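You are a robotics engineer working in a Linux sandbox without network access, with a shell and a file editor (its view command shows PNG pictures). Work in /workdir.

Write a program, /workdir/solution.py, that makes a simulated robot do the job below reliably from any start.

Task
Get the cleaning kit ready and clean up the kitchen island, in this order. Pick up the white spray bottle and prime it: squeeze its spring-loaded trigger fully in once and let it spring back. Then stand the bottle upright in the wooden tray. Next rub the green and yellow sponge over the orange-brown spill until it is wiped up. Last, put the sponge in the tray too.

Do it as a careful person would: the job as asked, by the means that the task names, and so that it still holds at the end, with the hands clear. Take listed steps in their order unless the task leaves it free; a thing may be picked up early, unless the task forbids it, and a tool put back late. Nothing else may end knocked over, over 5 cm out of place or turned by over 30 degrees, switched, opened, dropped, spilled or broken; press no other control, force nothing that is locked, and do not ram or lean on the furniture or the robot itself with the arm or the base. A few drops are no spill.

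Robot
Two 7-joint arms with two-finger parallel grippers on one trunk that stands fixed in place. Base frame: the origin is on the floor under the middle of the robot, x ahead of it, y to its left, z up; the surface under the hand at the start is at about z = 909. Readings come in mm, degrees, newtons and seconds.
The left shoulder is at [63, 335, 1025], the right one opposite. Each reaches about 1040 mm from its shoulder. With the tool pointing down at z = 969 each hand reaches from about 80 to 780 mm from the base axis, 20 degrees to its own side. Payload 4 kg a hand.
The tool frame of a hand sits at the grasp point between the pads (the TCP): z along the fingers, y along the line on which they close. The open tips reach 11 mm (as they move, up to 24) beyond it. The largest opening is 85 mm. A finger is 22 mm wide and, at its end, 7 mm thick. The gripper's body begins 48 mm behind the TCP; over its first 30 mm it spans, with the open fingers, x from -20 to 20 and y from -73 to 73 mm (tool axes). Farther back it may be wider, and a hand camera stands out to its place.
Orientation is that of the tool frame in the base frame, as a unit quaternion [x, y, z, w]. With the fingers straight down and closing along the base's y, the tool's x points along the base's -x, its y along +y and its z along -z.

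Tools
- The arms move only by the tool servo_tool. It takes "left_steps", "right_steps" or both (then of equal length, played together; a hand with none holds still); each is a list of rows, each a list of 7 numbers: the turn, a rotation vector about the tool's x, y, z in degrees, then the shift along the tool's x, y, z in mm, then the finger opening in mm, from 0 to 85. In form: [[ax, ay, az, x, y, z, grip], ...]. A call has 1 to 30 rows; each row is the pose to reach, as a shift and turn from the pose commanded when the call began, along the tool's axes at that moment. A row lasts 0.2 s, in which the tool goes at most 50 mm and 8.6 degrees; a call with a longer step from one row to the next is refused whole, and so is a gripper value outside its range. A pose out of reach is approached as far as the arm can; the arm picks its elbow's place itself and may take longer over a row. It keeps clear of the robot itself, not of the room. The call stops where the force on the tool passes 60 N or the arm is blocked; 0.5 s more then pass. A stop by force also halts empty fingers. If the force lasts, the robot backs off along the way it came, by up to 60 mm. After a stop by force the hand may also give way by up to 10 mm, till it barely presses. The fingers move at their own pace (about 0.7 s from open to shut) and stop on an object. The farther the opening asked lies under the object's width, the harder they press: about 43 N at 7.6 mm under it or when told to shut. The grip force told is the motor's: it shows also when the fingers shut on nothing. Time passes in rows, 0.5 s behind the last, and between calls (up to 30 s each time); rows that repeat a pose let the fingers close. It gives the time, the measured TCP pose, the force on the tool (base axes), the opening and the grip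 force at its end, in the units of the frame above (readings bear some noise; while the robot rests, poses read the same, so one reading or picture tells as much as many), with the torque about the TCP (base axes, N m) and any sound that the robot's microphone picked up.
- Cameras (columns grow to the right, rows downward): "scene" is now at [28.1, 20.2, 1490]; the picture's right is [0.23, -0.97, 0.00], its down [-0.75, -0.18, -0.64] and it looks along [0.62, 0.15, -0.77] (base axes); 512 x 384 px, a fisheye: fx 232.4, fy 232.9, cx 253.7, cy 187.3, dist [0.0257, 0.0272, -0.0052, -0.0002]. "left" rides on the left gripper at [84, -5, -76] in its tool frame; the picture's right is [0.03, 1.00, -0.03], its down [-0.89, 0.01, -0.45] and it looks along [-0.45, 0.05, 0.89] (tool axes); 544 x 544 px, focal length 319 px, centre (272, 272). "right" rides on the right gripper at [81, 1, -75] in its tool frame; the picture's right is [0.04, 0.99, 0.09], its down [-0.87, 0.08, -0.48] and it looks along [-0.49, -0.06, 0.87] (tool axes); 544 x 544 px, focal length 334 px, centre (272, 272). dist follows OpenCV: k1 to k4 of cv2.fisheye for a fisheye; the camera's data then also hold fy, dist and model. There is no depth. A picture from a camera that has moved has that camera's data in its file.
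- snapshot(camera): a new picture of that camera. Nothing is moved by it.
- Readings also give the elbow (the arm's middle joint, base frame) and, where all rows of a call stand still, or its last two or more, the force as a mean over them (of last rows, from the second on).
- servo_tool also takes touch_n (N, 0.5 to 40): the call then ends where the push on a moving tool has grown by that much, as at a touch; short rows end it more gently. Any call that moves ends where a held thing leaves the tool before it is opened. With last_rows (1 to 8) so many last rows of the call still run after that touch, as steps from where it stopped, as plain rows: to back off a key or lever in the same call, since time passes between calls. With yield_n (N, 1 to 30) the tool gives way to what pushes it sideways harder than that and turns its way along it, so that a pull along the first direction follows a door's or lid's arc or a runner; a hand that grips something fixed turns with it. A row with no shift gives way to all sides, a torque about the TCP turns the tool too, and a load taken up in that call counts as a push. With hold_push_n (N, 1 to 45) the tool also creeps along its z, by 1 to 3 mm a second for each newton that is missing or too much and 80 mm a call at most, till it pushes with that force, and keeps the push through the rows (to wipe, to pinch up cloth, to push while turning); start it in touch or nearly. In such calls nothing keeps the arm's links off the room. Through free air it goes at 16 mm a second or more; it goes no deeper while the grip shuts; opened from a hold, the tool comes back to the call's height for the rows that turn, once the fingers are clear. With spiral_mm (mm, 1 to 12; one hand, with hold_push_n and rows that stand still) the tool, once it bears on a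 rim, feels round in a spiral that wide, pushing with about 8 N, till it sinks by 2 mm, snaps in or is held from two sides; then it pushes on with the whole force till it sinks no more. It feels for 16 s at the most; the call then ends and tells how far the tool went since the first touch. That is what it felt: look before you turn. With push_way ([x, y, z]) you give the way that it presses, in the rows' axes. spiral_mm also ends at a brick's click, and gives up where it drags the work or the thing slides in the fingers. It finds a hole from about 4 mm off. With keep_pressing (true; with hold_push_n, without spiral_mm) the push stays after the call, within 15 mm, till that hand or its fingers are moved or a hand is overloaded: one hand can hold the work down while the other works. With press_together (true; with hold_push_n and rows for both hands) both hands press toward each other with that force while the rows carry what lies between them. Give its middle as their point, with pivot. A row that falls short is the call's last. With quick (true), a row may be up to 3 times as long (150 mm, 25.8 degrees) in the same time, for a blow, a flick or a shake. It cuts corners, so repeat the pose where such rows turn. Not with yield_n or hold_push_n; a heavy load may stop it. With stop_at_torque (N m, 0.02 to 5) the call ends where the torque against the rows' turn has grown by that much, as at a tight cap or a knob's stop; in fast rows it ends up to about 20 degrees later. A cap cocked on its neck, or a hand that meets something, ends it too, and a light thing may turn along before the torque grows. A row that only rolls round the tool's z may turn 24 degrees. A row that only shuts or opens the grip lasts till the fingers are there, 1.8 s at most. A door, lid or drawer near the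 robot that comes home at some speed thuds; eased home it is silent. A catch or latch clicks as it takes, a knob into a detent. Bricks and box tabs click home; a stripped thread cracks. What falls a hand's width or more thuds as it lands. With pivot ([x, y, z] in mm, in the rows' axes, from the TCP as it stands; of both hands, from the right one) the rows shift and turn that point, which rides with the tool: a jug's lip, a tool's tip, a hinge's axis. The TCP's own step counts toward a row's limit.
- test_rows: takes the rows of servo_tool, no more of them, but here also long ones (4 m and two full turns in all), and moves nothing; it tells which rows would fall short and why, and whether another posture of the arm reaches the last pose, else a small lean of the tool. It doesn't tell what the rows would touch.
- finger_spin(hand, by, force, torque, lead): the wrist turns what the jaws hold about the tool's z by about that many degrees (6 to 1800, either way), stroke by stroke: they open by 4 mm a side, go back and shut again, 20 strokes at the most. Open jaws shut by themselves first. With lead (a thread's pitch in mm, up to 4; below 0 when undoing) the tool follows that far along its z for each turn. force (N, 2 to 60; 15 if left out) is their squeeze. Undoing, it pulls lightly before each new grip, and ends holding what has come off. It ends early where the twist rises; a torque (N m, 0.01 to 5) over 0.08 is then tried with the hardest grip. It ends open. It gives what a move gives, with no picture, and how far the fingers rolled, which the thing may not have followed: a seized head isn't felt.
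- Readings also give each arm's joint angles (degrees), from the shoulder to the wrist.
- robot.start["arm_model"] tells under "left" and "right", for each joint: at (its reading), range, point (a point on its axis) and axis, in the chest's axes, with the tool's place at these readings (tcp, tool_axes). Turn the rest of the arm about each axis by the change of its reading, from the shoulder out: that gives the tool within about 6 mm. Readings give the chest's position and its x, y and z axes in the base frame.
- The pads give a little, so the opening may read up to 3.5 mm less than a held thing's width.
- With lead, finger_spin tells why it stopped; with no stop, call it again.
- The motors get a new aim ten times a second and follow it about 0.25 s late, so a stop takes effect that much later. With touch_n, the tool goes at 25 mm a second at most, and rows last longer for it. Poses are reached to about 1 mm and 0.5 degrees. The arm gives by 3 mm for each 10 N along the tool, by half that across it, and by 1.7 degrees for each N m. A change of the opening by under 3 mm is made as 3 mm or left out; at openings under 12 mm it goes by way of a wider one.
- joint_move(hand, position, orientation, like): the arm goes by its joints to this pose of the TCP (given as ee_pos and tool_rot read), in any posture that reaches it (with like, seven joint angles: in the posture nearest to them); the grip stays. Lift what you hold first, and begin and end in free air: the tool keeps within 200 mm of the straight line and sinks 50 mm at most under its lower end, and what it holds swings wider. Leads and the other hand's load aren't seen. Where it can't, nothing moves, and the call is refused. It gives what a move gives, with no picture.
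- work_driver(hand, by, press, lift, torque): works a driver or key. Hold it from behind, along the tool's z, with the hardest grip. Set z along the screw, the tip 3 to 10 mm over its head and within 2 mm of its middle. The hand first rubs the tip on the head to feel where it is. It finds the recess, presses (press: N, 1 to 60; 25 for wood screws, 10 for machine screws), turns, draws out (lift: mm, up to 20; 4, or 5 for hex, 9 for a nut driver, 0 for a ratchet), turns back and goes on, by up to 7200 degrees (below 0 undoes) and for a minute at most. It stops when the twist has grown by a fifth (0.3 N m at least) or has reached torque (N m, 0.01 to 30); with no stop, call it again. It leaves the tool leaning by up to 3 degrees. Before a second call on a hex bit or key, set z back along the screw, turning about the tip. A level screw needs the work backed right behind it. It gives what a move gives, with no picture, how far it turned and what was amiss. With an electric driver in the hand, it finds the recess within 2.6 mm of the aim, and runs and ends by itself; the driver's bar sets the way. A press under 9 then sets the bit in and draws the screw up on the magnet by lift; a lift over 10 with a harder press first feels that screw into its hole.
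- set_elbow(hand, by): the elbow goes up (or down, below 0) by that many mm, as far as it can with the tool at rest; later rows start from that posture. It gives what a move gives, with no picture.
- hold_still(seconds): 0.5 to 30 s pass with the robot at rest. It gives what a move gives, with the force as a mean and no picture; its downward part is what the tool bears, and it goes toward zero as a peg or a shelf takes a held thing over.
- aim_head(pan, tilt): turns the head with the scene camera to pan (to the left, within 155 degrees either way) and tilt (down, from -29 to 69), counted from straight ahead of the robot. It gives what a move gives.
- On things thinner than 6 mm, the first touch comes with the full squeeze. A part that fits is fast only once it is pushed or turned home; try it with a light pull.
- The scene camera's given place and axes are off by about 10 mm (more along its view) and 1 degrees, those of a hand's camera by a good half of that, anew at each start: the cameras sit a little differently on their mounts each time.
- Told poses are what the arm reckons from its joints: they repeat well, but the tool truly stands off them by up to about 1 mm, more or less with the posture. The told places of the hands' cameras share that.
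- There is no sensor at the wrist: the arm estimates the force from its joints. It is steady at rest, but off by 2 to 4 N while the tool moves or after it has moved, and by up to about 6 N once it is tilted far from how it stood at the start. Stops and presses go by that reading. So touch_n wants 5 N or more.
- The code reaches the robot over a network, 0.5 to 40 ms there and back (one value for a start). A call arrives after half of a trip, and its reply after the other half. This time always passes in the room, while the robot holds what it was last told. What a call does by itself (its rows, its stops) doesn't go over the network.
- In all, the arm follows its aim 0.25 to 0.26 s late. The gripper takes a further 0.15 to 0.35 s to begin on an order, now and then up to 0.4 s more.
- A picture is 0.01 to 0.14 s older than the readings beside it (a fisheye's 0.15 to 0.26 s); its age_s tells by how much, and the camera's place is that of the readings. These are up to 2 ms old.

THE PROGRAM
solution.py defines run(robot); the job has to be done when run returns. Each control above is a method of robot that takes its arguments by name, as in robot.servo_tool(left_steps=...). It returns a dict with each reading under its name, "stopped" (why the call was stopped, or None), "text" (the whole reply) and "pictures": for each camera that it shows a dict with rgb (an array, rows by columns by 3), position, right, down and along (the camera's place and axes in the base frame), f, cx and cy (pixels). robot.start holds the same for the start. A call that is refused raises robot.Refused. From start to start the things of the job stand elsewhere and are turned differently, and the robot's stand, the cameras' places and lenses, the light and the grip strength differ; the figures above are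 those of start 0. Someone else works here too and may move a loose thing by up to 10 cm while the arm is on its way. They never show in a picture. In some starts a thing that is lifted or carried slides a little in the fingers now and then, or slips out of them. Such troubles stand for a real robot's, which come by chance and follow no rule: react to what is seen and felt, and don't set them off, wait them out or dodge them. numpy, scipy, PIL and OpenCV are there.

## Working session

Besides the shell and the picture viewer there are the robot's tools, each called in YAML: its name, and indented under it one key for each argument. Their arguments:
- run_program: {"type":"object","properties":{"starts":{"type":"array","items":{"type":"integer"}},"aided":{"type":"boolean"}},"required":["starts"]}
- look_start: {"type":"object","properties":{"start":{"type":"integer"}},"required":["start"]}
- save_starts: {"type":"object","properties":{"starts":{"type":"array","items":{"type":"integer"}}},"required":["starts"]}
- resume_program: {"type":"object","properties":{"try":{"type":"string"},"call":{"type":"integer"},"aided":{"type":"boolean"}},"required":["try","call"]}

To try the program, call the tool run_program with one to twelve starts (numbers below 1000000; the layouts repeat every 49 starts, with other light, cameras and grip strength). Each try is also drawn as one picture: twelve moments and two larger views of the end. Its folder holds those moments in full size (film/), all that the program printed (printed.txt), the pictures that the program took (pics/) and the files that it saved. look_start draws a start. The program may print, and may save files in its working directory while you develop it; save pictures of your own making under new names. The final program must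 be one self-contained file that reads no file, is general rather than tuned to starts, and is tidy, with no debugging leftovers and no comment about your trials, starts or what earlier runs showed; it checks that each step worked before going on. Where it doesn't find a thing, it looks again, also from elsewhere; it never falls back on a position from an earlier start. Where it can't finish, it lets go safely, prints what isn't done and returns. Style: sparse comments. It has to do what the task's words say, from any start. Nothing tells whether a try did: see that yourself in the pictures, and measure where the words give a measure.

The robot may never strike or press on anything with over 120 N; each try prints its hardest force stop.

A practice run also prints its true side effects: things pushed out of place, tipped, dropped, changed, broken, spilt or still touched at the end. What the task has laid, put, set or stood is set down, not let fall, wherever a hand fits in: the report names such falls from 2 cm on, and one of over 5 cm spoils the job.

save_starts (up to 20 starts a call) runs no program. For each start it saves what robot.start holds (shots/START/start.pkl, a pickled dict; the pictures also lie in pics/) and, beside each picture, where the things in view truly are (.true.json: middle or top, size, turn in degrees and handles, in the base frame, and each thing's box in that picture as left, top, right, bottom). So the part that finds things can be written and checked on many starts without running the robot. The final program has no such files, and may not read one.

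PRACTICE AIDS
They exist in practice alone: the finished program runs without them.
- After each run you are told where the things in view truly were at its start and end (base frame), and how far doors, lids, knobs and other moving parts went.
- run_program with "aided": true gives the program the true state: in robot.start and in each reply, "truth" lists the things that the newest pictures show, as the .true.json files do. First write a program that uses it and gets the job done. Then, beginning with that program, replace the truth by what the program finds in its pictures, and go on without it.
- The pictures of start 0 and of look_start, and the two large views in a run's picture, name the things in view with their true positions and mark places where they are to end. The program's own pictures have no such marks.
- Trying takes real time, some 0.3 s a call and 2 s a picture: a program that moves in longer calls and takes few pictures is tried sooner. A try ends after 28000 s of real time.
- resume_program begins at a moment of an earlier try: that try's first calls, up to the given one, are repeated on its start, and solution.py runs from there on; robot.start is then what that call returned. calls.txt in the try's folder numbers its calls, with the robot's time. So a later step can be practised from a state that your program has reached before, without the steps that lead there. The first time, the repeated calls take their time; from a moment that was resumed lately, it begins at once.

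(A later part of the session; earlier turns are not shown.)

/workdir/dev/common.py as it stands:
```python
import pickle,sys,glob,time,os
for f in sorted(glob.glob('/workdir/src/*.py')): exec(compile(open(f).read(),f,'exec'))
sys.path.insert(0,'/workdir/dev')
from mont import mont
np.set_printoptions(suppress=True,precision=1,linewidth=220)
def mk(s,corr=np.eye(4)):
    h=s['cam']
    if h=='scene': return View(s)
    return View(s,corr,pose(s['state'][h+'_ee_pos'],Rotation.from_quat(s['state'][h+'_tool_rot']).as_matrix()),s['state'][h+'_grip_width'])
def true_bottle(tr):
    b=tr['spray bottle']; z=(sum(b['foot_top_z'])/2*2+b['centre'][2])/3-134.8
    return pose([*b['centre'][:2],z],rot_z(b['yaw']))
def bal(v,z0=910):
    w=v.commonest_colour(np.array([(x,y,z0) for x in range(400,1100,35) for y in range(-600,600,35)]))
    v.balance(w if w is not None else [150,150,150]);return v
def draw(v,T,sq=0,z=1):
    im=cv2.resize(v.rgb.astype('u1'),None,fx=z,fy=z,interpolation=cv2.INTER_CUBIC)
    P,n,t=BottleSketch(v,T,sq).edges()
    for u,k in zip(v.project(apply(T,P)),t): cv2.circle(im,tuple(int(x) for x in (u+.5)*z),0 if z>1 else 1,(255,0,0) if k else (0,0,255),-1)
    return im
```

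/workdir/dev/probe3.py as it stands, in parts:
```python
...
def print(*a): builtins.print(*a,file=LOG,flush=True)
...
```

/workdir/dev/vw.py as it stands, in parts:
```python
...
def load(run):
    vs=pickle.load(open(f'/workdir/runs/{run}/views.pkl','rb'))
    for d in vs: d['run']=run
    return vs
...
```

```bash
cd /workdir && cat src/b_view.py src/c_bottle.py src/d_flat.py
```

```text
# ---------------------------------------------------------------- pictures

def sample(image, pixels, outside=0.0):
    pixels = np.asarray(pixels)
    return ndimage.map_coordinates(image, [pixels[..., 1], pixels[..., 0]], order=1, cval=outside)


class View:
    """A picture with its camera; hand pictures also know the tool's pose and opening."""

    def __init__(self, picture, correction=np.eye(4), tool=None, opening=None):
        self.rgb = np.asarray(picture["rgb"], np.float32)
        axes = np.column_stack([picture["right"], picture["down"], picture["along"]])
        self.T = pose(picture["position"], Rotation.from_matrix(axes).as_matrix()) @ correction
        self.eye = self.T[:3, 3]
        self.f = np.array([picture["f"], picture.get("fy", picture["f"])])
        self.centre = np.array([picture["cx"], picture["cy"]]) - 0.5
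        self.size = np.array(self.rgb.shape[1::-1])
        self.dist = picture["dist"] if picture.get("model") == "fisheye" else None
        self.tool, self.opening = tool, opening
        self.open = np.ones(self.rgb.shape[:2], np.float32)
        if tool is not None:
            for part in gripper_parts(opening):
                self.hide(apply(tool, part))

    def pixels(self, local):
        if self.dist is None:
            return local[..., :2] / np.maximum(local[..., 2:], 5.0) * self.f + self.centre
        angle = np.arctan2(norm(local[..., :2]), local[..., 2])
        radius = angle * np.polyval([*self.dist[::-1], 1.0], np.minimum(angle, 1.5) ** 2)
        return unit(local[..., :2]) * radius[..., None] * self.f + self.centre

    def project(self, points):
        return self.pixels((np.asarray(points, float) - self.eye) @ self.T[:3, :3])

    def hide(self, points):
        """Marks the image of these points' hull as blocked by the robot."""
        if np.any((points - self.eye) @ self.T[:3, 2] > 20):
            hull = cv2.convexHull(np.clip(self.project(points), -3e3, 3e3).astype(np.int32))
            cv2.fillConvexPoly(self.open, hull, 0)

    def commonest_colour(self, points):
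        at = self.project(points)
        at = at[sample(self.open, at) > 0.9]
        soft = cv2.blur(self.rgb, (5, 5))
        colours = np.log(np.column_stack([sample(soft[..., c], at) for c in range(3)]) + 1)
        colours = colours[(colours.mean(1) > 3.5) & (colours[:, 0] - colours[:, 2] < 0.5)]
        if len(colours) < 15:
            return None
        close = norm((colours[:, None] - colours) @ [[1, 0, 0], [-1, -1, 0.3], [0, 1, 0]]) < 0.05
        return np.exp(np.median(colours[close[close.sum(1).argmax()]], 0))

    def balance(self, worktop):
        """Colour measures relative to the worktop's colour, which takes out light and colour cast."""
        self.log = np.log(cv2.GaussianBlur(self.rgb, (0, 0), 0.7) / np.float32(worktop) * 0.94 + 0.06)
        self.light = self.log[..., 1]
        self.red, self.blue = self.log[..., 0] - self.light, self.log[..., 2] - self.light
        self.teal = (np.clip((-self.red - 0.1) / 0.3, 0, 1) * self.open * (self.light > -1.5)
                     * np.clip((self.blue - 0.25 * self.red + 0.1) / 0.08, 0, 1)
                     * np.clip((0.15 - self.blue - 0.4 * self.red) / 0.08, 0, 1)).astype(np.float32)


def box_corners(xs, ys, zs):
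    return np.array(list(itertools.product(xs, ys, zs)), float)


def tip_reach(opening):
    """How far the fingertips stand beyond the TCP: the fingers swing on 57 mm links."""
    return np.sqrt(57.15 ** 2 - (opening / 2 - 5.2) ** 2) - 32.8


def gripper_parts(opening):
    tip, y = tip_reach(opening), opening / 2
    finger = np.vstack([box_corners((-12, 12), (y - 1, y + 9), (tip + 1, tip - 39)),
                        box_corners((-9, 9), (y + 15,), (tip - 10, tip - 39))])
    links = np.vstack([box_corners((-20, 20), (y + 3, y + 35), (tip - 38,)),
                       box_corners((-20, 20), (5, 75), (-85,))])
    palm = box_corners((-38, 38), (-40, 40), (-74, -90))
    return [palm] + [part * [1, side, 1] for part in (finger, links) for side in (1, -1)]


def pad_outline(opening):
    """Points on the edges of the dark pads (tool frame), and points just outside of them."""
    tip, corner = tip_reach(opening), 5.0
    arc = np.radians(np.linspace(15, 75, 4))
    edge = [(-11, 0, tip - d, -1, 0) for d in np.linspace(corner, 34, 16)]
    edge += [(11, 1.5, tip - d, 1, 0) for d in np.linspace(corner, 34, 16)]
    edge += [(x, 0, tip, 0, 1) for x in np.linspace(-6, 6, 10)]
    edge += [(corner - 11 - corner * np.cos(a), 0, tip - corner + corner * np.sin(a), -np.cos(a), np.sin(a))
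             for a in arc]
    edge = np.array(edge)
    on = edge[:, :3] + [0, opening / 2, 0]
    off = on + 0.2 * np.column_stack([edge[:, 3], 0 * edge[:, 3], edge[:, 4]])
    along = on + 0.2 * np.column_stack([edge[:, 4], 0 * edge[:, 3], -edge[:, 3]])
    return [np.vstack([p, p * [1, -1, 1]]) for p in (on, off, along)]


def calibrate_on_fingers(views):
    """The hand camera's true pose relative to its told one, from where its own finger pads show."""
    slopes, outlines = [], []
    for view in views:
        light = np.log(view.rgb.mean(2) + 25)
        slopes.append({s: [ndimage.gaussian_filter(light, s, order=o) * s for o in ((0, 1), (1, 0))]
                       for s in (3.0, 1.0)})
        outlines.append([apply(inv(view.T) @ view.tool, p) for p in pad_outline(view.opening)])

    def edges(k, x):
        on, off, along = (views[k].pixels(apply(inv(pose(x[:3], turn(x[3:]))), p)) for p in outlines[k])
        normal = unit((along - on)[:, ::-1] * [1, -1])
        return on, normal * np.sign(((off - on) * normal).sum(1))[:, None]

    def rise(k, scale, at, normal):
        across, down = (sample(g, at) for g in slopes[k][scale])
        return across * normal[..., 0] + down * normal[..., 1] - abs(across * normal[..., 1] - down * normal[..., 0])

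    side = np.arange(-17, 17.1, 1.3)
    shifts = np.array([(x, y + 0.3 * z, z) for x in side for y in 1.3 * side for z in np.arange(-36, 37, 2.5)])
    score = -0.1 * norm(shifts / [4, 4, 9]) ** 2
    for k, view in enumerate(views):
        at = view.pixels(outlines[k][0][None, ::2] - shifts[:, None])
        score += np.clip(rise(k, 3.0, at, edges(k, np.zeros(6))[1][::2]), 0, 0.2).sum(1) / 0.2
    x = np.r_[shifts[score.argmax()], 0, 0, 0]
    prior = np.diag(1 / np.array([5, 5, 10, 0.5, 0.5, 0.5]) ** 2)
    for reach in (8, 6, 4, 3, 2, 2):
        A, b, hits = prior.copy(), -prior @ x, []
        offsets = np.arange(-reach, reach + 0.1, 0.25)
        for k in range(len(views)):
            at, normal = edges(k, x)
            profile = rise(k, 1.0, at[:, None] + offsets[:, None] * normal[:, None], normal[:, None])
            miss = offsets[profile.argmax(1)]
            weight = (profile.max(1) > 0.04) / (1 + (3 * miss / reach) ** 2) ** 2
            J = np.column_stack([((edges(k, x + 0.01 * e)[0] - at) * normal).sum(1) / 0.01 for e in np.eye(6)])
            A, b = A + J.T * weight @ J, b + J.T * weight @ miss
            hits += list(weight[np.all((at > 0) & (at < views[k].size - 1), 1)] > 0.1)
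        x = x + np.linalg.solve(A, b)
    return pose(x[:3], turn(x[3:])), np.sum(hits) / max(len(hits), 40)


# ---------------------------------------------------------------- the bottle
# Its frame: origin under the middle of its foot, z up the neck, the nozzle toward -x.

BODY = ((0, 51, 27), (7, 53, 29), (99, 53, 29), (114, 49, 27), (130, 40.5, 24), (160, 25, 19), (182, 13.5, 13.5))
COLLAR_RADIUS = 16.3
TRIGGER_PIVOT = np.array([-35.3, 0.0, 248.0])
TRIGGER_TRAVEL = 20.0
BOTTLE_MIDDLE = np.array([0.0, 0.0, 130.0])
WHITE, TEAL = 1, 2


def ring(z, a, b, count=24):
    power = 1.0 if a == b else 0.8
    angle = np.linspace(0, 2 * np.pi, count, endpoint=False)
    round_ = np.column_stack([np.cos(angle), np.sin(angle)])
    return np.column_stack([np.sign(round_) * abs(round_) ** power * [a, b], np.full(count, z)])


def slab(profile, half):
    return np.array([(x, y, z) for x, z in profile for y in (-half, half)], float)


def label_strips(side, xs, bottom, top):
    xs = np.asarray(xs, float)
    ys = side * 29.2 * (1 - abs(xs / 53.2) ** 2.5) ** 0.4
    low, high = (np.column_stack([xs, ys, np.interp(xs, np.linspace(xs[0], xs[-1], len(z)), z)])
                 for z in (bottom, top))
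    return [(np.array([low[k], low[k + 1], high[k + 1], high[k]]), side * unit(np.cross(UP, low[k + 1] - low[k])))
            for k in range(len(xs) - 1)]


FRONT_LABEL = (-49, -43, -33, -18, 0, 18, 33, 43, 49)
LABELS = (label_strips(-1, FRONT_LABEL, (38, 53), (97.5,)) + label_strips(-1, FRONT_LABEL, (12,), (24, 31, 38, 37))
          + label_strips(1, (-40, -30, -15, 0, 15, 30, 40), (77.5,), (84.5,))
          + label_strips(1, (-44.5, -40), (14,), (84.5,)) + label_strips(1, (40, 44.5), (14,), (84.5,)))
BELLY = np.vstack([ring(*r) for r in BODY[:5]])
SHOULDER = np.vstack([ring(*r) for r in BODY[4:]])
NECK, COLLAR, STEM = (np.vstack([ring(z, r, r, 16) for z in zs]) for zs, r in
                      (((182, 207), 13.5), ((207, 225), COLLAR_RADIUS), ((225, 238), 10.5)))
HEAD = slab(((-44, 249), (-44, 268.5), (18, 266), (18, 236), (-12, 238)), 11.5)
SPUR = slab(((18, 236), (18, 266), (26, 264), (33, 257), (40, 229), (38, 226), (33, 226)), 11.5)
NOZZLE = slab(((-58, 251.5), (-58, 266), (-44, 266), (-44, 251.5)), 7.2)
TRIGGER = (slab(((-39, 247), (-31.5, 245), (-40, 222), (-46, 221.5)), 6.5),
           slab(((-40, 222), (-46, 221.5), (-44.6, 202), (-40, 201.5)), 6.5))
BOTTLE_HULL = np.vstack([BELLY, HEAD, SPUR, NOZZLE])


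def bottle_parts(eye, squeeze):
    """The bottle's convex parts with their colours, from far to near as seen from `eye`."""
    def stack(low, high, seen_from_high):
        return low + high if seen_from_high else high + low

    x, _, z = eye
    trigger = [((p - TRIGGER_PIVOT) @ rot_y(squeeze) + TRIGGER_PIVOT, TEAL) for p in TRIGGER]
    top = stack([(NECK, WHITE)], [(COLLAR, TEAL), (STEM, TEAL)], z > 207)
    top = stack(stack(trigger, top, x > -20), [(HEAD, WHITE)], z > 240)
    top = stack([(NOZZLE, TEAL)], stack(top, [(SPUR, WHITE)], x > 17), x > -44)
    labels = [(strip, TEAL) for strip, normal in LABELS if unit(eye - strip[0]) @ normal > 0.12]
    return stack([(BELLY, WHITE), (SHOULDER, WHITE)] + labels, top, z > 195)


class BottleSketch:
    """The bottle as it would show in a view, drawn in a window round it."""

    def __init__(self, view, T, squeeze=0.0):
        self.view, self.parts = view, []
        outline = view.project(apply(T, BOTTLE_HULL))
        self.low = np.clip(np.floor(outline.min(0)) - 6, -200, view.size + 190).astype(int)
        self.shape = np.clip(np.ceil(outline.max(0)) + 7, -190, view.size + 200).astype(int) - self.low
        self.zoom = 4 if self.shape.max() < 150 else 2
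        self.ids = np.zeros(self.shape[::-1] * self.zoom, np.uint8)
        for k, (points, colour) in enumerate(bottle_parts(apply(inv(T), view.eye), squeeze), 1):
            at = np.clip(view.project(apply(T, points)), -3e3, 3e3)
            hull = cv2.convexHull(at.astype(np.float32), returnPoints=False)[:, 0]
            cv2.fillConvexPoly(self.ids, np.round(self.fine(at[hull]) * 16).astype(np.int32), k, shift=4)
            self.parts.append((points[hull], at[hull], colour))
        self.colours = np.array([0] + [part[2] for part in self.parts])

    def fine(self, at):
        return (at - self.low + 0.5) * self.zoom - 0.5

    def part_at(self, at):
        column, row = np.clip(np.round(self.fine(at)), 0, self.shape * self.zoom - 1).astype(int).T
        return self.ids[row, column]

    def mask(self, colour):
        return cv2.resize(np.float32(self.colours == colour)[self.ids], tuple(self.shape), interpolation=cv2.INTER_AREA)

    def window(self, image, margin=0):
        move = np.float32([[1, 0, margin - self.low[0]], [0, 1, margin - self.low[1]]])
        return cv2.warpAffine(image, move, tuple(self.shape + 2 * margin))

    def edges(self):
        """Model points on visible edges, their outward image normals, and which of them bound teal."""
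        rows = []
        for k, (points, at, _) in enumerate(self.parts, 1):
            run = np.roll(at, -1, 0) - at
            ends = np.r_[0, np.cumsum(norm(run))]
            place = np.interp(np.arange(0.5, ends[-1], 6 / self.zoom), ends, np.arange(len(ends)))
            i, share = place.astype(int) % len(at), (place % 1)[:, None]
            rows.append(np.column_stack([points[i] * (1 - share) + np.roll(points, -1, 0)[i] * share,
                                         at[i] + run[i] * share, unit(run[i][:, ::-1] * [1, -1]), np.full(len(i), k)]))
        rows = np.vstack(rows)
        at, normal, own = rows[:, 3:5], rows[:, 5:7], rows[:, 7].astype(int)
        inner, outer = self.part_at(at - normal * 1.5 / self.zoom), self.part_at(at + normal * 3 / self.zoom)
        keep = (inner == own) & (self.colours[outer] < self.colours[own])
        keep &= sample(self.view.open, at + 2 * normal) * sample(self.view.open, at - 2 * normal) > 0.9
        return rows[keep, :3], normal[keep], self.colours[own[keep]] == TEAL

    def likeness(self):
        drawn = cv2.GaussianBlur(self.mask(TEAL) * self.window(self.view.open), (0, 0), 1.0)
        seen = cv2.GaussianBlur(self.window(self.view.teal), (0, 0), 0.7)
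        return float((drawn * seen).sum() / np.sqrt(((drawn ** 2).sum() + 2) * ((seen ** 2).sum() + 2)))


def slide_bottle(view, T, within, level=True):
    """Shifts a guess, by up to `within` mm across the view, to where its teal parts match best."""
    middle = apply(T, BOTTLE_MIDDLE)
    if (middle - view.eye) @ view.T[:3, 2] < 30:
        return T
    sketch = BottleSketch(view, T)
    scale = view.f[0] / norm(middle - view.eye)
    margin, blur = int(min(within * scale, 300)) + 2, max(1.0, min(within / 10, 4) * scale)
    drawn = cv2.GaussianBlur(sketch.mask(TEAL), (0, 0), blur)
    seen = cv2.GaussianBlur(sketch.window(view.teal, margin), (0, 0), blur)
    energy = cv2.matchTemplate(seen ** 2, np.ones_like(drawn), cv2.TM_CCORR)
    match = cv2.matchTemplate(seen, drawn, cv2.TM_CCORR) / np.sqrt(abs(energy) + (drawn ** 2).sum() + 1)
    if match.max() < 1e-3:
        return T
    target = view.project(middle) + np.array(np.unravel_index(match.argmax(), match.shape)[::-1]) - margin
    ways = np.eye(3)[:2] if level else view.T[:3, :2].T
    moved = middle.copy()
    for _ in range(4):
        J = view.project(moved + ways) - view.project(moved)
        moved += np.linalg.solve(J @ J.T + (0.15 * scale) ** 2 * np.eye(2), J @ (target - view.project(moved))) @ ways
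    return shifted(T, moved - middle)


def refine_bottle(views, guess, spread, squeeze=0.0, within=14.0):
    """Pulls the model's edges onto the pictures'. `spread` is the prior: shifts in mm, turns in degrees."""
    middle = apply(guess, BOTTLE_MIDDLE)

    def placed(x):
        return pose(middle + x[:3], turn(x[3:])) @ shifted(guess, -middle)

    x, prior = np.zeros(6), np.diag(1 / np.square(spread, dtype=float))
    for share in (1, 1, 0.8, 0.7, 0.6, 0.5, 0.4, 0.3, 0.2, 0.15, 0.1, 0.1):
        A, b, support = prior.copy(), -prior @ x, []
        for view in views:
            reach = np.clip(share * within * view.f[0] / norm(middle - view.eye), 2, 35)
            offsets = np.arange(-reach - 0.75, reach + 0.8, 0.5)
            points, normal, teal = BottleSketch(view, placed(x), squeeze).edges()
            if not len(points):
                continue
            at = view.project(apply(placed(x), points))
            line = at[:, None] + offsets[:, None] * normal[:, None]
            colour = np.stack([sample(view.log[..., c], line) for c in range(3)], -1)
            pale = (colour[..., 1] > -0.8) & (np.ptp(colour, axis=-1) < 0.3)
            change = np.tanh(norm(np.diff(colour, axis=1)) * pale[:, :-1] / 0.12)
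            strength = np.where(teal[:, None], -np.diff(sample(view.teal, line), axis=1) / 0.2, change)
            strength *= ndimage.minimum_filter1d(sample(view.open, line), 5, axis=1)[:, 1:] > 0.9
            mid = offsets[1:] - 0.25
            best = (strength * np.exp(-0.5 * (mid / reach) ** 2)).argmax(1)
            peak = np.maximum(strength, 1e-3) ** 2 * (abs(mid - mid[best, None]) < 1.1)
            miss = peak @ mid / peak.sum(1)
            weight = np.clip(strength[np.arange(len(best)), best] * 3 - 0.3, 0, 1) / (1 + (2 * miss / reach) ** 2) ** 2
            support += list(weight > 0.2)
            weight *= np.where(teal, 0.3, 0.15) / reach
            J = np.column_stack([((view.project(apply(placed(x + 0.01 * e), points)) - at) * normal).sum(1) / 0.01
                                 for e in np.eye(6)])
            A, b = A + J.T * weight @ J, b + J.T * weight @ miss
        x = x + np.linalg.solve(A, b)
    likeness = np.mean([BottleSketch(view, placed(x), squeeze).likeness() for view in views])
    return placed(x), 0.6 * likeness + 0.4 * np.sum(support) / max(len(support), 40)


def search_bottle(view, guesses, within, spread, level=True, tries=4):
    slid = []
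    for T in guesses:
        T = slide_bottle(view, slide_bottle(view, T, within, level), 20, level)
        slid.append((BottleSketch(view, T).likeness(), T))
    slid.sort(key=lambda item: -item[0])
    fits = [refine_bottle([view], T, spread) for _, T in slid[:tries]]
    best = max(fits, key=lambda fit: fit[1])[0]
    fits += [refine_bottle([view], best @ pose(rotation=rot_z(spin)), spread, within=8) for spin in (-6, 0, 6)]
    return max(fits, key=lambda fit: fit[1])


def trigger_angle(view, guess):
    fits = [refine_bottle([view], guess, (4, 4, 4, 2, 2, 2), squeeze, 8) for squeeze in (0.0, TRIGGER_TRAVEL)]
    T = max(fits, key=lambda fit: fit[1])[0]
    return max(np.arange(-2.0, TRIGGER_TRAVEL + 4), key=lambda angle: BottleSketch(view, T, angle).likeness())


def standing_guesses(foot):
    return [pose(foot, rot_z(yaw)) for yaw in np.arange(0.0, 360, 20)]


def lying_guesses(under_middle):
    turns = [rot_z(yaw) @ turn([roll, 0, 0]) for yaw in np.arange(0.0, 360, 12) for roll in (90, -90)]
    return [pose(under_middle + 29 * UP - R @ BOTTLE_MIDDLE, R) for R in turns]


# ---------------------------------------------------------------- things that lie on the worktop

SPONGE = np.array([90.0, 60.0, 31.0])
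SPONGE_HULL = box_corners((-0.5, 0.5), (-0.5, 0.5), (0, 1)) * SPONGE
TRAY_FLOOR, TRAY_WALL, TRAY_TOP = 9.0, 36.0, 55.0


class Patch:
    """A level rectangle: its pose (x along the long side) and its size."""

    def __init__(self, T, size):
        self.T, self.size, self.centre = T, np.array(size, float), T[:3, 3]

    @classmethod
    def around(cls, points):
        centre, size, angle = cv2.minAreaRect(points[:, :2].astype(np.float32))
        return cls(pose([*centre, points[0, 2]], rot_z(angle + 90.0 * (size[1] > size[0]))), sorted(size)[::-1])

    def outside(self, points):
        """Level distance to the outline, negative inside."""
        over = abs(apply(inv(self.T), points)[..., :2]) - self.size / 2
        return norm(np.maximum(over, 0)) + np.minimum(over.max(-1), 0)

    def grid(self, step):
        xs, ys = (np.arange(-(s // 2 // step), s // 2 // step + 1) * step for s in self.size)
        return apply(self.T, box_corners(xs, ys, (0,)))


class Outline:
    """A level convex polygon round some points."""

    def __init__(self, points):
        self.corners = cv2.approxPolyDP(cv2.convexHull(np.float32(points[:, :2])), 8, True)[:, 0]
        self.normals = unit((np.roll(self.corners, -1, 0) - self.corners)[:, ::-1] * [1, -1])

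    def outside(self, points):
        return (points[..., :2] @ self.normals.T - (self.corners * self.normals).sum(1)).max(-1)

    def grid(self, step, level, margin):
        xs, ys = (np.arange(low, high, step) for low, high in zip(self.corners.min(0), self.corners.max(0)))
        points = box_corners(xs, ys, (level,))
        return points[self.outside(points) < -margin]


class Plan:
    """A view redrawn from straight above, on a grid that lies on the worktop."""

    def __init__(self, view, centre, half, cell):
        self.view, self.cell = view, cell
        x, y = np.meshgrid(*(np.arange(-h, h, cell) for h in np.broadcast_to(half, 2)), indexing="ij")
        self.points = np.dstack([x, y, 0 * x]) + centre

    def draw(self, image, height=0.0):
        at = self.view.project(self.points + height * UP).astype(np.float32)
        return cv2.remap(np.float32(image) * self.view.open, at, None, cv2.INTER_LINEAR)

    def blobs(self, mask, thinnest):
        n = int(thinnest / self.cell) | 1
        mask = cv2.morphologyEx(np.uint8(mask), cv2.MORPH_OPEN, cv2.getStructuringElement(cv2.MORPH_ELLIPSE, (n, n)))
        labels, _ = ndimage.label(mask)
        return [labels == k + 1 for k in np.argsort(-np.bincount(labels.ravel())[1:])[:8]]

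    def footprint(self, colour, heights, thinnest):
        """Outline of an upright-sided thing: the ground whose verticals show its colour at all these heights."""
        solid = np.all([ndimage.binary_fill_holes(self.draw(colour, h) > 0.5) for h in heights], 0)
        seen = np.all([self.draw(1.0, h) > 0.5 for h in heights], 0)
        seen = ndimage.binary_erosion(seen, iterations=2)
        return [Patch.around(self.points[blob]) for blob in self.blobs(solid, thinnest) if seen[blob].mean() > 0.99]


def find_worktop(plan):
    view = plan.view
    plain = (abs(view.red) < 0.07) & (abs(view.blue) < 0.09) & (view.light > -0.25) & (view.light < 0.2)
    blobs = plan.blobs((plan.draw(plain) > 0.5) & (norm(plan.points[..., :2]) < 1800), 110)
    return Outline(plan.points[blobs[0]]) if blobs and blobs[0].sum() * plan.cell ** 2 > 4e5 else None


def woodiness(view):
    return cv2.GaussianBlur(view.red - view.blue, (0, 0), 0.8) * (view.red > 0.08)


def find_tray(plan, worktop):
    warmth = woodiness(plan.view)
    on_top = worktop.outside(plan.points) < 15
    cores = plan.blobs((plan.draw(warmth) > 0.25) & on_top, 130)
    for core in cores:
        typical = np.median(plan.draw(warmth)[core])
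        for share in (0.55, 0.7, 0.8):
            wood = [ndimage.binary_fill_holes(plan.draw(warmth, h) > share * typical) for h in (2, TRAY_WALL)]
            for blob in plan.blobs(wood[0] & wood[1] & on_top, 20)[:1]:
                tray = Patch.around(plan.points[blob])
                filled = blob.sum() * plan.cell ** 2 / tray.size.prod()
                if 330 < tray.size[0] < 520 and 210 < tray.size[1] < 360 and filled > 0.85:
                    return tray
    return None


def track_tray(view, tray, worktop):
    """Where the known tray now is, in a view that may show only parts of it."""
    plan, warmth = Plan(view, tray.centre, 420, 4), woodiness(view)
    typical = np.percentile(plan.draw(warmth)[tray.outside(plan.points) < 0], 85)
    wood = np.minimum(*(plan.draw(np.where(warmth > 0.5 * typical, 1.0, -0.5), h) for h in (2, TRAY_WALL)))
    wood *= worktop.outside(plan.points) < 0
    window = plan.points[35:-35, 35:-35]
    best, placed = -np.inf, tray.T
    for spin in np.arange(-30.0, 31, 2):
        T = tray.T @ pose(rotation=rot_z(spin))
        match = cv2.matchTemplate(wood, np.float32(Patch(T, tray.size).outside(window) < 0), cv2.TM_CCORR)
        shifts = (np.dstack(np.indices(match.shape)) - 35) * plan.cell
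        match -= 1.5 * norm(shifts) + 3 * abs(spin)
        if match.max() > best:
            best, placed = match.max(), shifted(T, [*shifts.reshape(-1, 2)[match.argmax()], 0])
    return placed


def sponge_colours(view):
    green = (view.red < -0.2) & (view.blue < -0.1) & (view.blue < 0.3 * view.red) & (view.light > -1.6)
    yellow = (view.blue < -0.3) & (view.red < -0.25 * view.blue) & (view.light > -1.3)
    return green, yellow


def find_sponge(plan, worktop):
    green, yellow = sponge_colours(plan.view)
    either = cv2.morphologyEx(np.uint8(green | yellow), cv2.MORPH_CLOSE, np.ones((3, 3)))
    slack = 12 if plan.view.dist is None else 32
    for colour, heights in ((green, (24, 30)), (either, (3, 30))):
        for patch in plan.footprint(colour, heights, 12):
            if abs(patch.size - SPONGE[:2]).max() < slack and worktop.outside(patch.centre) < 0:
                return patch.T
    return None


def find_spill(plan, allowed, faintest=0.14, thinnest=12):
    """Points of the worktop that are stained orange-brown."""
    view = plan.view
    warmth = cv2.GaussianBlur(view.red - view.blue, (0, 0), 1.0)
    stain = (warmth > faintest) & (view.red > 0.18 * warmth) & (view.light > -0.6)
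    rim = ~ndimage.binary_erosion(allowed, iterations=2)
    blobs = [plan.points[b] for b in plan.blobs((plan.draw(stain) > 0.5) & allowed, thinnest) if rim[b].mean() < 0.15]
    return [points for points in blobs if np.ptp(points, axis=0).max() < 220]
```

```bash
cd /workdir && ls runs | tail -15; ls runs/011_16*; head -5 runs/011_16*/log.txt; head -c 1500 runs/011_16*/calls.txt; cat dev/lg.sh; cat dev/vw.py; cat dev/sum.py
```

```text
010_start4
010_start6
010_start7
011_start0
011_start10
011_start11
011_start12
011_start13
011_start14
011_start15
011_start16
011_start17
011_start4
011_start5
011_start9
#!/bin/bash
# usage: lg.sh run from to
awk -v a=$2 -v b=$3 '$1>=a && $1<=b' runs/$1/log.txt | sed -E 's/; the commanded pose.*//; s/\.0\b//g; s/  +/ /g' | cut -c1-${4:-230}
exec(open('/workdir/dev/common.py').read())
def load(run):
    vs=pickle.load(open(f'/workdir/runs/{run}/views.pkl','rb'))
    for d in vs: d['run']=run
    return vs
def view_of(d):
    p=dict(d['picture'],rgb=cv2.imdecode(d['picture']['rgb'],1))
    v=View(p,d['corr'],d['tool'],d['opening'])
    v.open=np.unpackbits(d['open'])[:v.open.size].reshape(v.open.shape).astype('f4')
    v.balance(d['white'] if d['white'] is not None else np.median(v.rgb,(0,1)));return v
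_S=pickle.load(open('/workdir/shots/0/start.pkl','rb'))
ARMS={s:Arm(s,_S['arm_model'][s],np.array(_S['chest position'])) for s in SIDES}
def world_of(d):
    w=dict(d['world'])
    w['tray']=w['tray'] and Patch(*w['tray']);t=w['worktop']
    w['worktop']=None if t is None else Outline(Patch(*t).grid(20) if isinstance(t,tuple) else t)
    return World(ARMS,**w)
import sys,glob,re
for pre in sys.argv[1:]:
  for f in sorted(glob.glob(f'/workdir/runs/{pre}*/log.txt'),key=lambda f:int(re.search(r'start(\d+)',f)[1])):
    t=open(f).read();g=lambda p:re.findall(p,t)
    fits=lambda k:min([float(x) for x in g(r'bottle '+k+r'.* fit (\S+)')] or [9])
    print(f.split('/')[3],'fit',fits('study'),fits('approach'),fits('refit'),'low',' '.join(x for x in g(r'lowered \[\S+ \S+ (\S+)\]')),'trig',*[f'{a[0]}{b}/{c}' for a,b,c in g(r'trigger (True|False) (\S+)\.00 (\S+)\.00')],'stain',*[f'{a}:{b}' for a,b in g(r'stain (\d+) (\S+)')][:5],'cal',*g(r'calibrated .*\] (\S+)'),'T',len(g('TROUBLE')),'PRED',len(g('PRED')),'SLID'*('SLID' in t),*set(g(r'heard: (?!click)(\w+ ?\w*)')))ls: cannot access 'runs/011_16*': No such file or directory
head: cannot open 'runs/011_16*/log.txt' for reading: No such file or directory
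head: cannot open 'runs/011_16*/calls.txt' for reading: No such file or directory
```

```bash
cd /workdir && ls runs/011_start16; head -5 runs/011_start16/log.txt; head -c 900 runs/011_start16/calls.txt; python3 - <<'E'
import pickle,glob,numpy as np
for k in range(49):
    try: s=pickle.load(open(f'shots/{k}/start.pkl','rb'))
    except Exception as e: continue
    if k%4==0 or k==16: print(k,np.round(s['left_joint angles']).astype(int),np.round(s['left_ee_pos']),np.round(s['right_joint angles']).astype(int),np.round(s['right_ee_pos']),s['head pan, tilt'])
E
```

```text
calls.txt
film
film.png
log.txt
pics
printed.txt
solution.py
views.pkl
  0     0 STEP unfold
  0     0 TROUBLE joint_move was refused: it found no way there; nothing moved
  1     0 truth [('spray bottle', [673.0, 248.0, 1052.0], 132.0, 0), ('sponge', [500.0, 22.0, 933.0], None, None)]
  1     0 STEP recover
  1     0 STEP unfold
1 0.1 s snapshot
2 0.1 s snapshot
3 0.2 s snapshot
4 0.3 s snapshot
5 0.4 s snapshot
6 0.5 s snapshot
7 0.5 s snapshot
8 0.6 s snapshot
9 0.7 s snapshot
10 0.8 s snapshot
11 0.8 s snapshot
12 0.9 s snapshot
13 1.0 s snapshot
14 1.1 s snapshot
15 1.1 s snapshot
0 [ 30   1   2  73   0 106 151] [ 330.  180. 1225.] [ 30   1   1  79   0 100 151] [ 333. -175. 1191.] [13.5, 50.2]
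4 [ 25  -7   3  76   0 111 159] [ 286.  245. 1248.] [ 36  10  -2  75   0  95 142] [ 364.  -95. 1159.] [29.7, 54.9]
8 [-39  13 -69  79  12  96 152] [ 393.  238. 1164.] [ -20    5   23   80   -2   95 -138] [ 328. -553. 1163.] [14.8, 50.8]
12 [ -2  11 -29  75   5  95 154] [ 415.  197. 1157.] [-19  13 -51  76  10  96 150] [ 412. -204. 1157.] [2.8, 29.9]
16 [102 -21  64  79  20 109 147] [ 345.  304. 1217.] [ 48  24   4  39  -2 116 135] [ 376.   -3. 1239.] [26.6, 40.3]
20 [ 15   0   6  79   0 101 171] [ 365.  280. 1198.] [ 36  11  -3  71   1  98 141] [ 365.  -89. 1172.] [13.2, 28.2]
24 [ 88  -7  53  76   6 108 147] [ 313.  210. 1232.] [ 39  11   0  73   0  96 141] [ 366.  -84. 1161.] [19.9, 41.6]
28 [ 24   4  -9  80   1  97 147] [ 344.  151. 1173.] [-20  13 -51  74  10  98 151] [ 408. -211. 1173.] [2.9, 23.0]
32 [ 14   4 -20  82   1  94 146] [ 345.  151. 1160.] [ -39    6    9   71   -1  103 -132] [ 300. -585. 1205.] [20.4, 47.8]
36 [104 -13  60  79  12 107 139] [ 311.  212. 1222.] [ 39  12   0  71   0  97 141] [ 368.  -78. 1165.] [4.6, 44.2]
40 [ 34   9  -3  76   0  95 143] [ 362.  102. 1160.] [-36  16 -71  78  15  96 147] [ 401. -226. 1159.] [19.6, 40.7]
44 [-45  24 -92  80  24 100 137] [ 391.  242. 1160.] [ 34   6   0  73   0 100 145] [ 354. -127. 1190.] [25.4, 23.5]
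48 [-34  16 -71  77  16  98 146] [ 402.  222. 1164.] [ 34   7  -2  78   0  96 145] [ 356. -123. 1164.] [27.0, 61.8]
```

```bash
cd /workdir && for r in 4 10 5 11; do echo == $r; grep -nE "SLID|TROUBLE|lowered|truth|load true" runs/011_start$r/log.txt | cut -c1-200; done; python3 - <<'E'
import pickle,numpy as np
for k in (0,49,98,5,54):
    s=pickle.load(open(f'/workdir/shots/{k}/start.pkl','rb'))
    print(k,np.round(s['left_joint angles']).astype(int),np.round(s['left_ee_pos']),np.round(s['right_joint angles']).astype(int),np.round(s['right_ee_pos']),s['head pan, tilt'])
E
```

```text
== 4
54: 54   119 TROUBLE the bottle has slipped
55: 55   119 load true-assumed [-2.8 2.4 -13.4] yaw 1.84 tilt 6 SLID
56: 55   119 truth [('spray bottle', [854.0, 660.0, 1102.0], -163.0, 6), ('sponge', [484.0, 52.0, 920.0], None, None)]
61: 58   128 lowered [0.9 0.9 16.6]
82: 76   154 load true-assumed [-0.8 1.0 -2.2] yaw 0.27 tilt 0 
84: 77   160 lowered [0.0 -0.2 2.1]
117:105   217 load true-assumed [0.8 2.6 -4.7] yaw -26.56 tilt None 
119:106   223 lowered [0.2 -0.4 2.1]
== 10
40: 41    79 load true-assumed [0.1 1.8 0.3] yaw -0.18 tilt 0 
42: 42    85 lowered [0.0 0.5 -0.2]
61: 57   117 TROUBLE the left hand fell short: stopped in row 5 (left hand): the held thing left the tool; the commanded pose is now the measured one
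62: 58   117 load true-assumed [8.7 -5.5 -79.3] yaw 0.04 tilt 0 SLID
63: 58   117 truth [('spray bottle', [809.0, -99.0, 1043.0], 149.0, 0), ('sponge', [657.0, -98.0, 924.0], None, None)]
68: 61   121 lowered [-0.1 -0.9 79.3]
102: 92   182 load true-assumed [-2.4 1.2 0.2] yaw 1.98 tilt 1 
104: 93   188 lowered [0.8 -0.5 -0.3]
141:125   260 load true-assumed [3.8 0.5 -3.2] yaw -1.25 tilt None 
143:126   266 lowered [0.6 -0.5 -1.1]
== 5
57: 59   131 load true-assumed [-3.4 -0.0 -0.4] yaw -1.80 tilt 1 
59: 60   137 lowered [0.6 0.2 -1.8]
91: 87   196 load true-assumed [1.9 -1.2 -7.4] yaw 17.62 tilt None SLID
93: 88   202 lowered [0.5 0.4 3.1]
== 11
42: 43    84 load true-assumed [-2.4 0.5 -0.0] yaw 0.80 tilt 0 
44: 44    89 lowered [-0.6 -0.3 3.2]
80: 77   164 load true-assumed [-1.6 1.9 -7.0] yaw 1.88 tilt 1 SLID
82: 78   169 lowered [1.5 -0.1 6.4]
119:110   238 load true-assumed [3.1 -1.2 -2.5] yaw 25.33 tilt None 
121:111   244 lowered [0.7 0.7 -2.5]
0 [ 30   1   2  73   0 106 151] [ 330.  180. 1225.] [ 30   1   1  79   0 100 151] [ 333. -175. 1191.] [13.5, 50.2]
49 [ 14   5 -21  80   2  95 145] [ 347.  145. 1164.] [ -7  12 -36  73   7  97 152] [ 417. -193. 1164.] [19.4, 52.2]
98 [ 28   8  -9  76   1  96 143] [ 358.  115. 1164.] [ 30   1   1  76   0 103 151] [ 333. -175. 1208.] [32.5, 59.7]
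5 [ 46  25  -1  39   1 115 133] [ 376.  -10. 1230.] [ -20   -2    0   80    0  103 -160] [ 333. -429. 1204.] [-43.8, 24.7]
54 [ 39  36 -12  34   7 110 134] [ 458.  -38. 1162.] [ -21   -2    0   79    0  103 -159] [ 330. -432. 1207.] [-35.3, 24.1]
```

```bash
cd /workdir && dev/lg.sh 011_start4 50 78 200; echo; dev/lg.sh 011_start10 52 70 200; echo; dev/lg.sh 011_start4 90 108 200
```

```text
 50 101 . servo r [664.2 -94.8 1160.3] q [-1, 30, 2, 103, 69, -70, -41] w 85.30 0.20 F [0.6 2.6 0.3] 
 50 101 STEP handle_bottle
 51 105 . joint r [601.8 -747 1297.6] q [-36, 10, 1, 92, 36, 1, -22] w 85.30 0.00 F [0.8 -0.8 -3.9] 
 52 110 . joint r [198.5 -705.1 1293.6] q [-70, -10, 0, 80, 0, 75, 0] w 85.30 0.10 F [-0.2 -0.1 -1.9] 
 53 116 . servo l [813.3 497.9 1113.3] q [-22, 32, -7, 93, 25, -21, -15] w 50.80 34.50 F [0.2 1.1 -7.9] 
 54 119 . servo l [846.7 656.7 1112.7] q [-28, 41, -6, 76, 25, -12, -17] w 47.50 29.90 F [0 2 -6.3] 
 54 119 TROUBLE the bottle has slipped
 55 119 load true-assumed [-2.8 2.4 -13.4] yaw 1.84 tilt 6 SLID
 55 119 truth [('spray bottle', [854, 660, 1102], -163, 6), ('sponge', [484, 52, 920], None, None)]
 55 119 STEP recover
 56 120 . servo l [846.5 656.2 1112.1] q [-28, 41, -6, 76, 25, -12, -17] w 47.50 29.80 F [-1.2 1.2 -7.4] 
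 57 124 . servo l [848.9 377.6 1117.2] q [29, 39, 42, 88, -19, -11, -7] w 47.50 29.70 F [0 1 -6.9] 
 58 128 . servo l [850.2 378.7 1052.5] q [28, 45, 39, 92, -17, -20, -12] w 47.50 30.50 F [1.3 2 -1.2] {'touch_n': 12} !! stopped in row 17 (left hand): the force on the tool changed by as much as was 
 58 128 lowered [0.9 0.9 16.6]
 59 131 . servo l [850.3 378.6 1051.4] q [28, 45, 39, 92, -17, -20, -12] w 85.30 0.00 F [-0.4 1.3 1.7] 
 60 133 . servo l [743.5 345.1 1142.4] q [49, 29, 56, 106, -24, -15, -1] w 85.30 0.00 F [1.8 1.2 0.9] 
 60 133 STEP take_bottle
 61 135 . joint l [690.8 387.1 1103.2] q [22, 16, 28, 116, -14, -18, 3] w 85.30 0.10 F [-2.3 -0.9 0.2] 
 62 137 . joint l [622.8 372.7 1142.2] q [-2, 4, 0, 125, -5, -21, 9] w 85.30 0.00 F [1.7 1.5 1.1] 
 63 137 bottle study [870.2 387.6 905.7] -163.30 0.01 fit 0.76 err [3.6 -0.6 1.5 -0.3 0 0]
 63 137 plan left [7.9 -1.4 189] [-1 0.2 -0.1] [-1.8 28 -0.8 118.3 -7.1 -52.6 4.3]
 64 140 . joint l [738.2 372.2 1113.9] q [-1, 27, 0, 118, -6, -52, 3] w 85.30 0.00 F [-1.6 0.7 1.5] 
 65 142 . servo l [738.2 372.2 1113.8] q [-1, 27, 0, 118, -6, -52, 3] w 56.50 0.00 F [-1.6 0.6 1.5] 
 66 142 bottle approach [867.9 386.9 906.2] -163.18 0.06 fit 0.74 err [1.3 -1.2 2 -0.2 0.1 0]
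 67 143 . servo l [805.8 379.4 1095.4] q [-1, 36, 0, 106, -7, -48, 4] w 56.50 0.00 F [-1.6 1.4 1.4] 
 68 143 bottle approach [867.2 386.7 906.4] -164.42 0.09 fit 0.80 err [0.6 -1.4 2.2 -1.4 0.1 0]
 69 145 . servo l [859.4 387 1092] q [-3, 41, 0, 95, -3, -42, 2] w 56.50 0.00 F [-2.1 -0.2 0.5] 
 70 145 bottle approach [866.9 387.3 906.4] -164.70 0.13 fit 0.91 err [0.2 -0.7 2.2 -1.7 0.1 0]
 71 146 . servo l [858.3 386.5 1095.8] q [-3, 40, 0, 95, -3, -42, 2] w 56.50 0.00 F [-0.9 0.2 0.3] 
 72 147 . servo l [858.6 386.9 1095.9] q [-3, 40, 0, 95, -3, -42, 2] w 30.20 34.90 F [-1 1.5 0.6] 
 72 147 STEP handle_bottle
 73 153 . servo l [881 661.2 1175.2] q [-24, 43, -1, 70, 7, -20, -5] w 30.20 34.30 F [-0.1 0.1 -6.5] 
 74 153 bottle refit [891.4 664.3 985.5] -149.27 0.80 fit 0.97 err [0.7 -0.8 2.3 -0.3 0.8 0]
 76 154 tray watch [-4 -4] 0.00
 76 154 load true-assumed [-0.8 1 -2.2] yaw 0.27 tilt 0 
 77 160 . servo l [881.4 660.9 1105.6] q [-24, 48, -1, 75, 7, -29, -5] w 30.20 34.60 F [0.8 2 0.8] {'touch_n': 12} !! stopped in row 23 (left hand): the force on the tool changed by as much as was ask
 77 160 lowered [0 -0.2 2.1]
 78 162 . servo l [881.3 660.7 1103.3] q [-24, 48, -1, 75, 7, -29, -5] w 56.90 0.00 F [-1.4 0.6 1] 

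 52 109 bottle approach [805.4 -98.2 909.4] 149.39 0.03 fit 0.81 err [-1.4 0.5 1.2 -0.6 0 0]
 53 111 . servo l [738.3 -57.7 1005.7] q [28, 43, -1, 99, 1, -38, 0] w 85.30 0.10 F [-2 1.4 -0.3] 
 54 111 bottle approach [805 -97.9 910.2] 148.94 0.03 fit 0.68 err [-1.8 0.8 2 -1.1 0 0]
 55 113 . servo l [796.9 -93.2 990.7] q [28, 51, -1, 83, 3, -31, 0] w 85.30 0.00 F [-2.2 1.3 -1.6] 
 56 115 . servo l [796.9 -92.8 990.7] q [28, 51, -1, 84, 3, -31, 0] w 56.40 43.80 F [-1.8 0.2 -0.7] 
 56 115 STEP handle_bottle
 57 117 . servo l [789.8 -87.2 1068] q [27, 43, -2, 83, 3, -22, -1] w 42.00 44.70 F [-4.2 1.1 -0.4] !! stopped in row 5 (left hand): the held thing left the tool
 57 117 TROUBLE the left hand fell short: stopped in row 5 (left hand): the held thing left the tool
 58 117 load true-assumed [8.7 -5.5 -79.3] yaw 0.04 tilt 0 SLID
 58 117 truth [('spray bottle', [809, -99, 1043], 149, 0), ('sponge', [657, -98, 924], None, None)]
 58 117 STEP recover
 59 118 . servo l [789.7 -87.2 1068] q [27, 43, -2, 83, 3, -22, -1] w 42.00 44.50 F [-2.4 -0.2 -1.1] 
 60 119 . servo l [798 -52.6 1068.1] q [21, 42, -6, 85, 9, -23, -3] w 42.00 43.70 F [-0.5 -1.4 -1.4] 
 61 121 . servo l [797.7 -52.8 1067.8] q [21, 43, -6, 85, 9, -25, -2] w 42.00 44.50 F [-2.3 0.1 -1] {'touch_n': 12} !! stopped in row 5 (left hand): the force on the tool changed by as much as was ask
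 61 121 lowered [-0.1 -0.9 79.3]
 62 122 . servo l [797.8 -52 1067.8] q [21, 42, -6, 85, 9, -23, -2] w 84.80 0.00 F [-1.5 0.6 -0.3] 
 63 126 . servo l [701.6 5.9 1154.7] q [16, 23, -10, 102, 11, -21, -5] w 84.80 0.10 F [-0.7 2 -1.3] 
 63 126 STEP take_bottle
 64 127 . joint l [603.7 39.1 1218.9] q [24, 5, -2, 114, 5, -17, -5] w 84.80 0.00 F [-1 0 -0.6] 
 65 127 bottle study [814 -64.1 908.6] 148.50 0.02 fit 0.74 err [-0.9 -0.3 0.4 -0.5 0 0]
 65 127 plan left [10 -0 80] [-1 0 -0.2] [22.2 28.9 -1.9 104.7 14.3 -30.1 -9.7]
 66 130 . joint l [710.4 -0.9 1101] q [22, 29, -1, 104, 13, -30, -8] w 84.80 0.10 F [-2.9 0.7 0.5] 
 67 130 bottle approach [813 -63.2 909.3] 148.53 0.04 fit 0.80 err [-1.8 0.6 1.1 -0.5 0 0]
 68 132 . servo l [745.8 -22.3 1006.5] q [23, 42, 0, 100, 11, -39, -6] w 84.80 0.00 F [-0.7 0 -0.6] 
 69 132 bottle approach [813 -63.2 909.9] 148.60 0.05 fit 0.64 err [-1.8 0.6 1.7 -0.4 0.1 0]
 70 134 . servo l [804.4 -58.4 989.2] q [24, 50, -1, 86, 11, -32, -7] w 84.80 0.00 F [-0.3 0 -2.2] 

 90 185 sponge approach [0.4 0.2 0]
 91 186 . servo l [484.1 58.4 937.9] q [14, 23, 0, 110, -49, 38, 97] w 85.30 0.00 F [-1.5 0.9 1.7] 
 92 187 . servo l [484.6 59 940.4] q [14, 22, 0, 110, -49, 38, 97] w 42.50 6.20 F [-2.8 0.9 4.1] 
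 92 187 STEP handle_sponge
 93 189 . servo l [483.8 58.4 1007.9] q [17, 17, 2, 104, -40, 48, 85] w 42.10 5.70 F [-1.5 1.4 1] 
 94 193 . joint l [687.8 -190.4 1010] q [37, 51, -1, 41, -2, 53, 7] w 42.10 5.00 F [-2.1 1.6 2.4] 
 95 195 . servo l [688.7 -190.2 955.6] q [37, 53, -1, 48, -2, 44, 8] w 42.10 4.70 F [-0.7 -0.5 2.4] 
 96 196 . servo l [687.8 -191 944.4] q [37, 53, -1, 50, -2, 42, 7] w 42.10 5.90 F [-1.4 1.4 3.3] 
 97 202 . servo l [597.7 -239.6 934.7] q [47, 48, 1, 62, 0, 34, -1] w 42.50 7.80 F [-4.7 -1.9 9.5] {'hold_push_n': 9.4} 
 98 207 . servo l [642.6 -153.2 934.2] q [35, 45, -4, 69, -1, 30, 8] w 42.80 7.40 F [-4.9 -2.7 9.5] {'hold_push_n': 9.4} 
 99 208 . servo l [645.4 -149 1002.7] q [35, 42, -4, 62, -1, 41, 7] w 42.10 5.60 F [-1.2 1.1 0.6] 
100 209 . servo l [642.9 -152.6 1009.8] q [35, 41, -4, 63, -1, 41, 7] w 42.10 5.40 F [-2 0.9 0.1] 
101 212 . joint l [502.2 -89.2 1141.5] q [43, 32, -2, 45, 3, 87, 3] w 42.10 5.30 F [-0.8 -0.2 0.7] 
102 212 stain 0 1.00
102 212 STEP handle_sponge
103 216 . joint l [734.3 576.6 1044.9] q [-18, 34, 0, 67, 8, 44, -13] w 42.10 5.10 F [-1.9 0.1 1.7] 
105 217 tray watch [-4 -4] 0.00
105 217 load true-assumed [0.8 2.6 -4.7] yaw -26.56 tilt None 
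106 223 . servo l [734.8 576.4 951.5] q [-16, 39, 1, 77, 9, 29, -15] w 42.50 6.30 F [-0.6 -0.6 3.2] {'touch_n': 6} !! stopped in row 26 (left hand): the force on the tool changed by as much as was ask
106 223 lowered [0.2 -0.4 2.1]
107 224 . servo l [734.3 576.3 949.4] q [-17, 39, 1, 77, 8, 29, -15] w 76.30 0.10 F [-0.8 0.4 0.6] 
108 226 . servo l [733.9 576.4 1045] q [-18, 34, 0, 67, 7, 44, -12] w 76.30 0.00 F [0.2 -1 -1.6] 
```

```bash
cd /workdir && dev/lg.sh 011_start4 28 50 170; cat runs/011_start4/printed.txt; grep -h "refit" runs/011_start11/log.txt | cut -c1-150; grep -nE "w 5[0-9]\.[0-9]+ [1-9][0-9]" runs/011_start11/log.txt | sed -E 's/q \[[^]]*\]//' | cut -c1-120
```

```text
 28 60 . joint r [197.4 -705.9 1293.4] q [-71, -9, 0, 79, 0, 75, 0] w 85.30 0.00 F [-0.6 -1.2 -2.3] 
 29 64 . joint l [629.9 498.1 1184.9] q [-20, 4, -2, 101, -8, 17, 4] w 85.00 0.10 F [-1 0.3 1.9] 
 30 68 . joint l [615.6 42.7 1096.1] q [32, 19, -1, 123, -21, -40, 13] w 85.00 0.00 F [0.6 3 1.8] 
 31 68 bottle approach [729.6 0.1 907.3] 160.87 0.08 fit 0.77 err [-0.9 -1.6 3.1 0.9 0.1 0]
 32 70 . servo l [656.2 27.1 1004.3] q [32, 35, 0, 120, -16, -53, 7] w 85.00 0.10 F [-0.3 1.1 2.6] 
 33 70 bottle approach [729.6 1.1 906.3] 161.45 0.08 fit 0.86 err [-0.9 -0.6 2.1 1.4 0.1 0]
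 34 71 . servo l [720.7 4.9 986.5] q [31, 42, 0, 107, -17, -47, 8] w 85.00 0.00 F [-2.2 0.6 0.8] 
 35 73 . servo l [719.7 4.8 986.5] q [31, 42, 0, 107, -17, -47, 8] w 56.50 34.30 F [-2.3 1 0.6] 
 35 73 STEP handle_bottle
 36 76 . servo l [714.1 22.7 1064.7] q [14, 32, -9, 107, 9, -35, 0] w 52.90 34.40 F [-0.9 1.9 -9.6] 
 37 81 . joint r [599.2 -757.2 1344.2] q [-37, 9, 0, 87, 34, 2, -23] w 85.30 0.00 F [1.2 -1.2 -4.9] 
 38 85 . joint r [672.9 -99.8 1208] q [-2, 29, 3, 97, 73, -71, -51] w 85.30 0.20 F [0.2 3.2 -0.7] 
 39 85 bottle refit [723.1 18.4 933.2] 149.77 1.21 fit 0.92 err [-0.1 0.6 -1 0.8 0.2 0]
 40 88 . servo r [704.5 -35.1 1142.6] q [3, 37, 0, 94, 66, -66, -41] w 85.30 0.10 F [0.8 2.4 -0.2] 
 41 88 bottle refit [721 15.1 934.8] 150.19 1.33 fit 0.87 err [-1.5 -1.5 0.6 1.2 0.3 0]
 42 90 . servo r [727.8 6.8 1144.2] q [7, 40, 0, 88, 64, -61, -43] w 85.30 0.10 F [-0.1 2.7 0.5] 
 43 90 bottle refit [720.8 13.2 933.2] 148.00 1.80 fit 0.87 err [-1.4 -2.1 -1 -1 0.8 0]
 44 92 . servo r [727.6 5.9 1142.2] q [7, 39, 0, 90, 62, -59, -41] w 85.30 0.00 F [0.9 2.8 -0.9] 
 45 93 . servo r [727.8 6 1141.9] q [7, 39, 0, 90, 62, -59, -41] w 66.20 0.00 F [0.8 2.8 -1] 
 46 97 . servo r [721.3 10.6 1142.5] q [8, 38, 0, 91, 62, -59, -41] w 52.90 34.70 F [-2.8 2 0.8] !! heard: click 
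 48 99 . servo r [729.4 5.8 1142.3] q [8, 39, 0, 90, 61, -59, -41] w 85.30 0.10 F [0.8 1.7 0.1] 
 49 99 trigger True 19.00 0.00
 50 101 . servo r [664.2 -94.8 1160.3] q [-1, 30, 2, 103, 69, -70, -41] w 85.30 0.20 F [0.6 2.6 0.3] 
 50 101 STEP handle_bottle
Setback: the bottle has slipped
All done.
 41    81 bottle refit [647.4 -10.3 984.2] -164.81 1.30 fit 0.85 err [2.3 -1.0 1.0 -0.8 1.3 0.0]
 60   130 bottle refit [690.1 -52.0 986.4] 151.68 0.47 fit 0.92 err [0.2 0.7 1.2 0.7 0.5 0.0]
 62   132 bottle refit [689.3 -52.1 986.3] 151.15 0.34 fit 0.86 err [-1.3 0.7 1.2 0.2 0.3 0.0]
 64   135 bottle refit [689.1 -56.2 985.6] 147.98 1.27 fit 0.89 err [-1.3 -0.6 0.4 -3.0 1.3 0.0]
58: 56   116   . servo l [628.6 -5.8 988.8]  w 56.30 43.60 F [3.7 1.0 0.6]  
60: 57   121   . servo l [680.5 -46.5 1067.4]  w 56.30 43.90 F [2.4 -1.4 -7.7]  
70: 67   141   . servo r [692.1 -61.1 1194.2]  w 53.20 42.60 F [-4.7 -4.7 1.9]  !! heard: click 
77: 74   162   . servo l [682.5 476.3 1068.4]  w 56.00 42.00 F [4.0 -1.7 -7.3]  
78: 75   163   . servo l [682.6 603.2 1069.1]  w 56.00 42.00 F [2.9 -2.3 -7.5]  
81: 78   169   . servo l [684.4 602.4 1004.4]  w 56.00 42.10 F [5.0 -0.9 -2.9] {'touch_n': 12} !! stopped in row 19 (lef
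```

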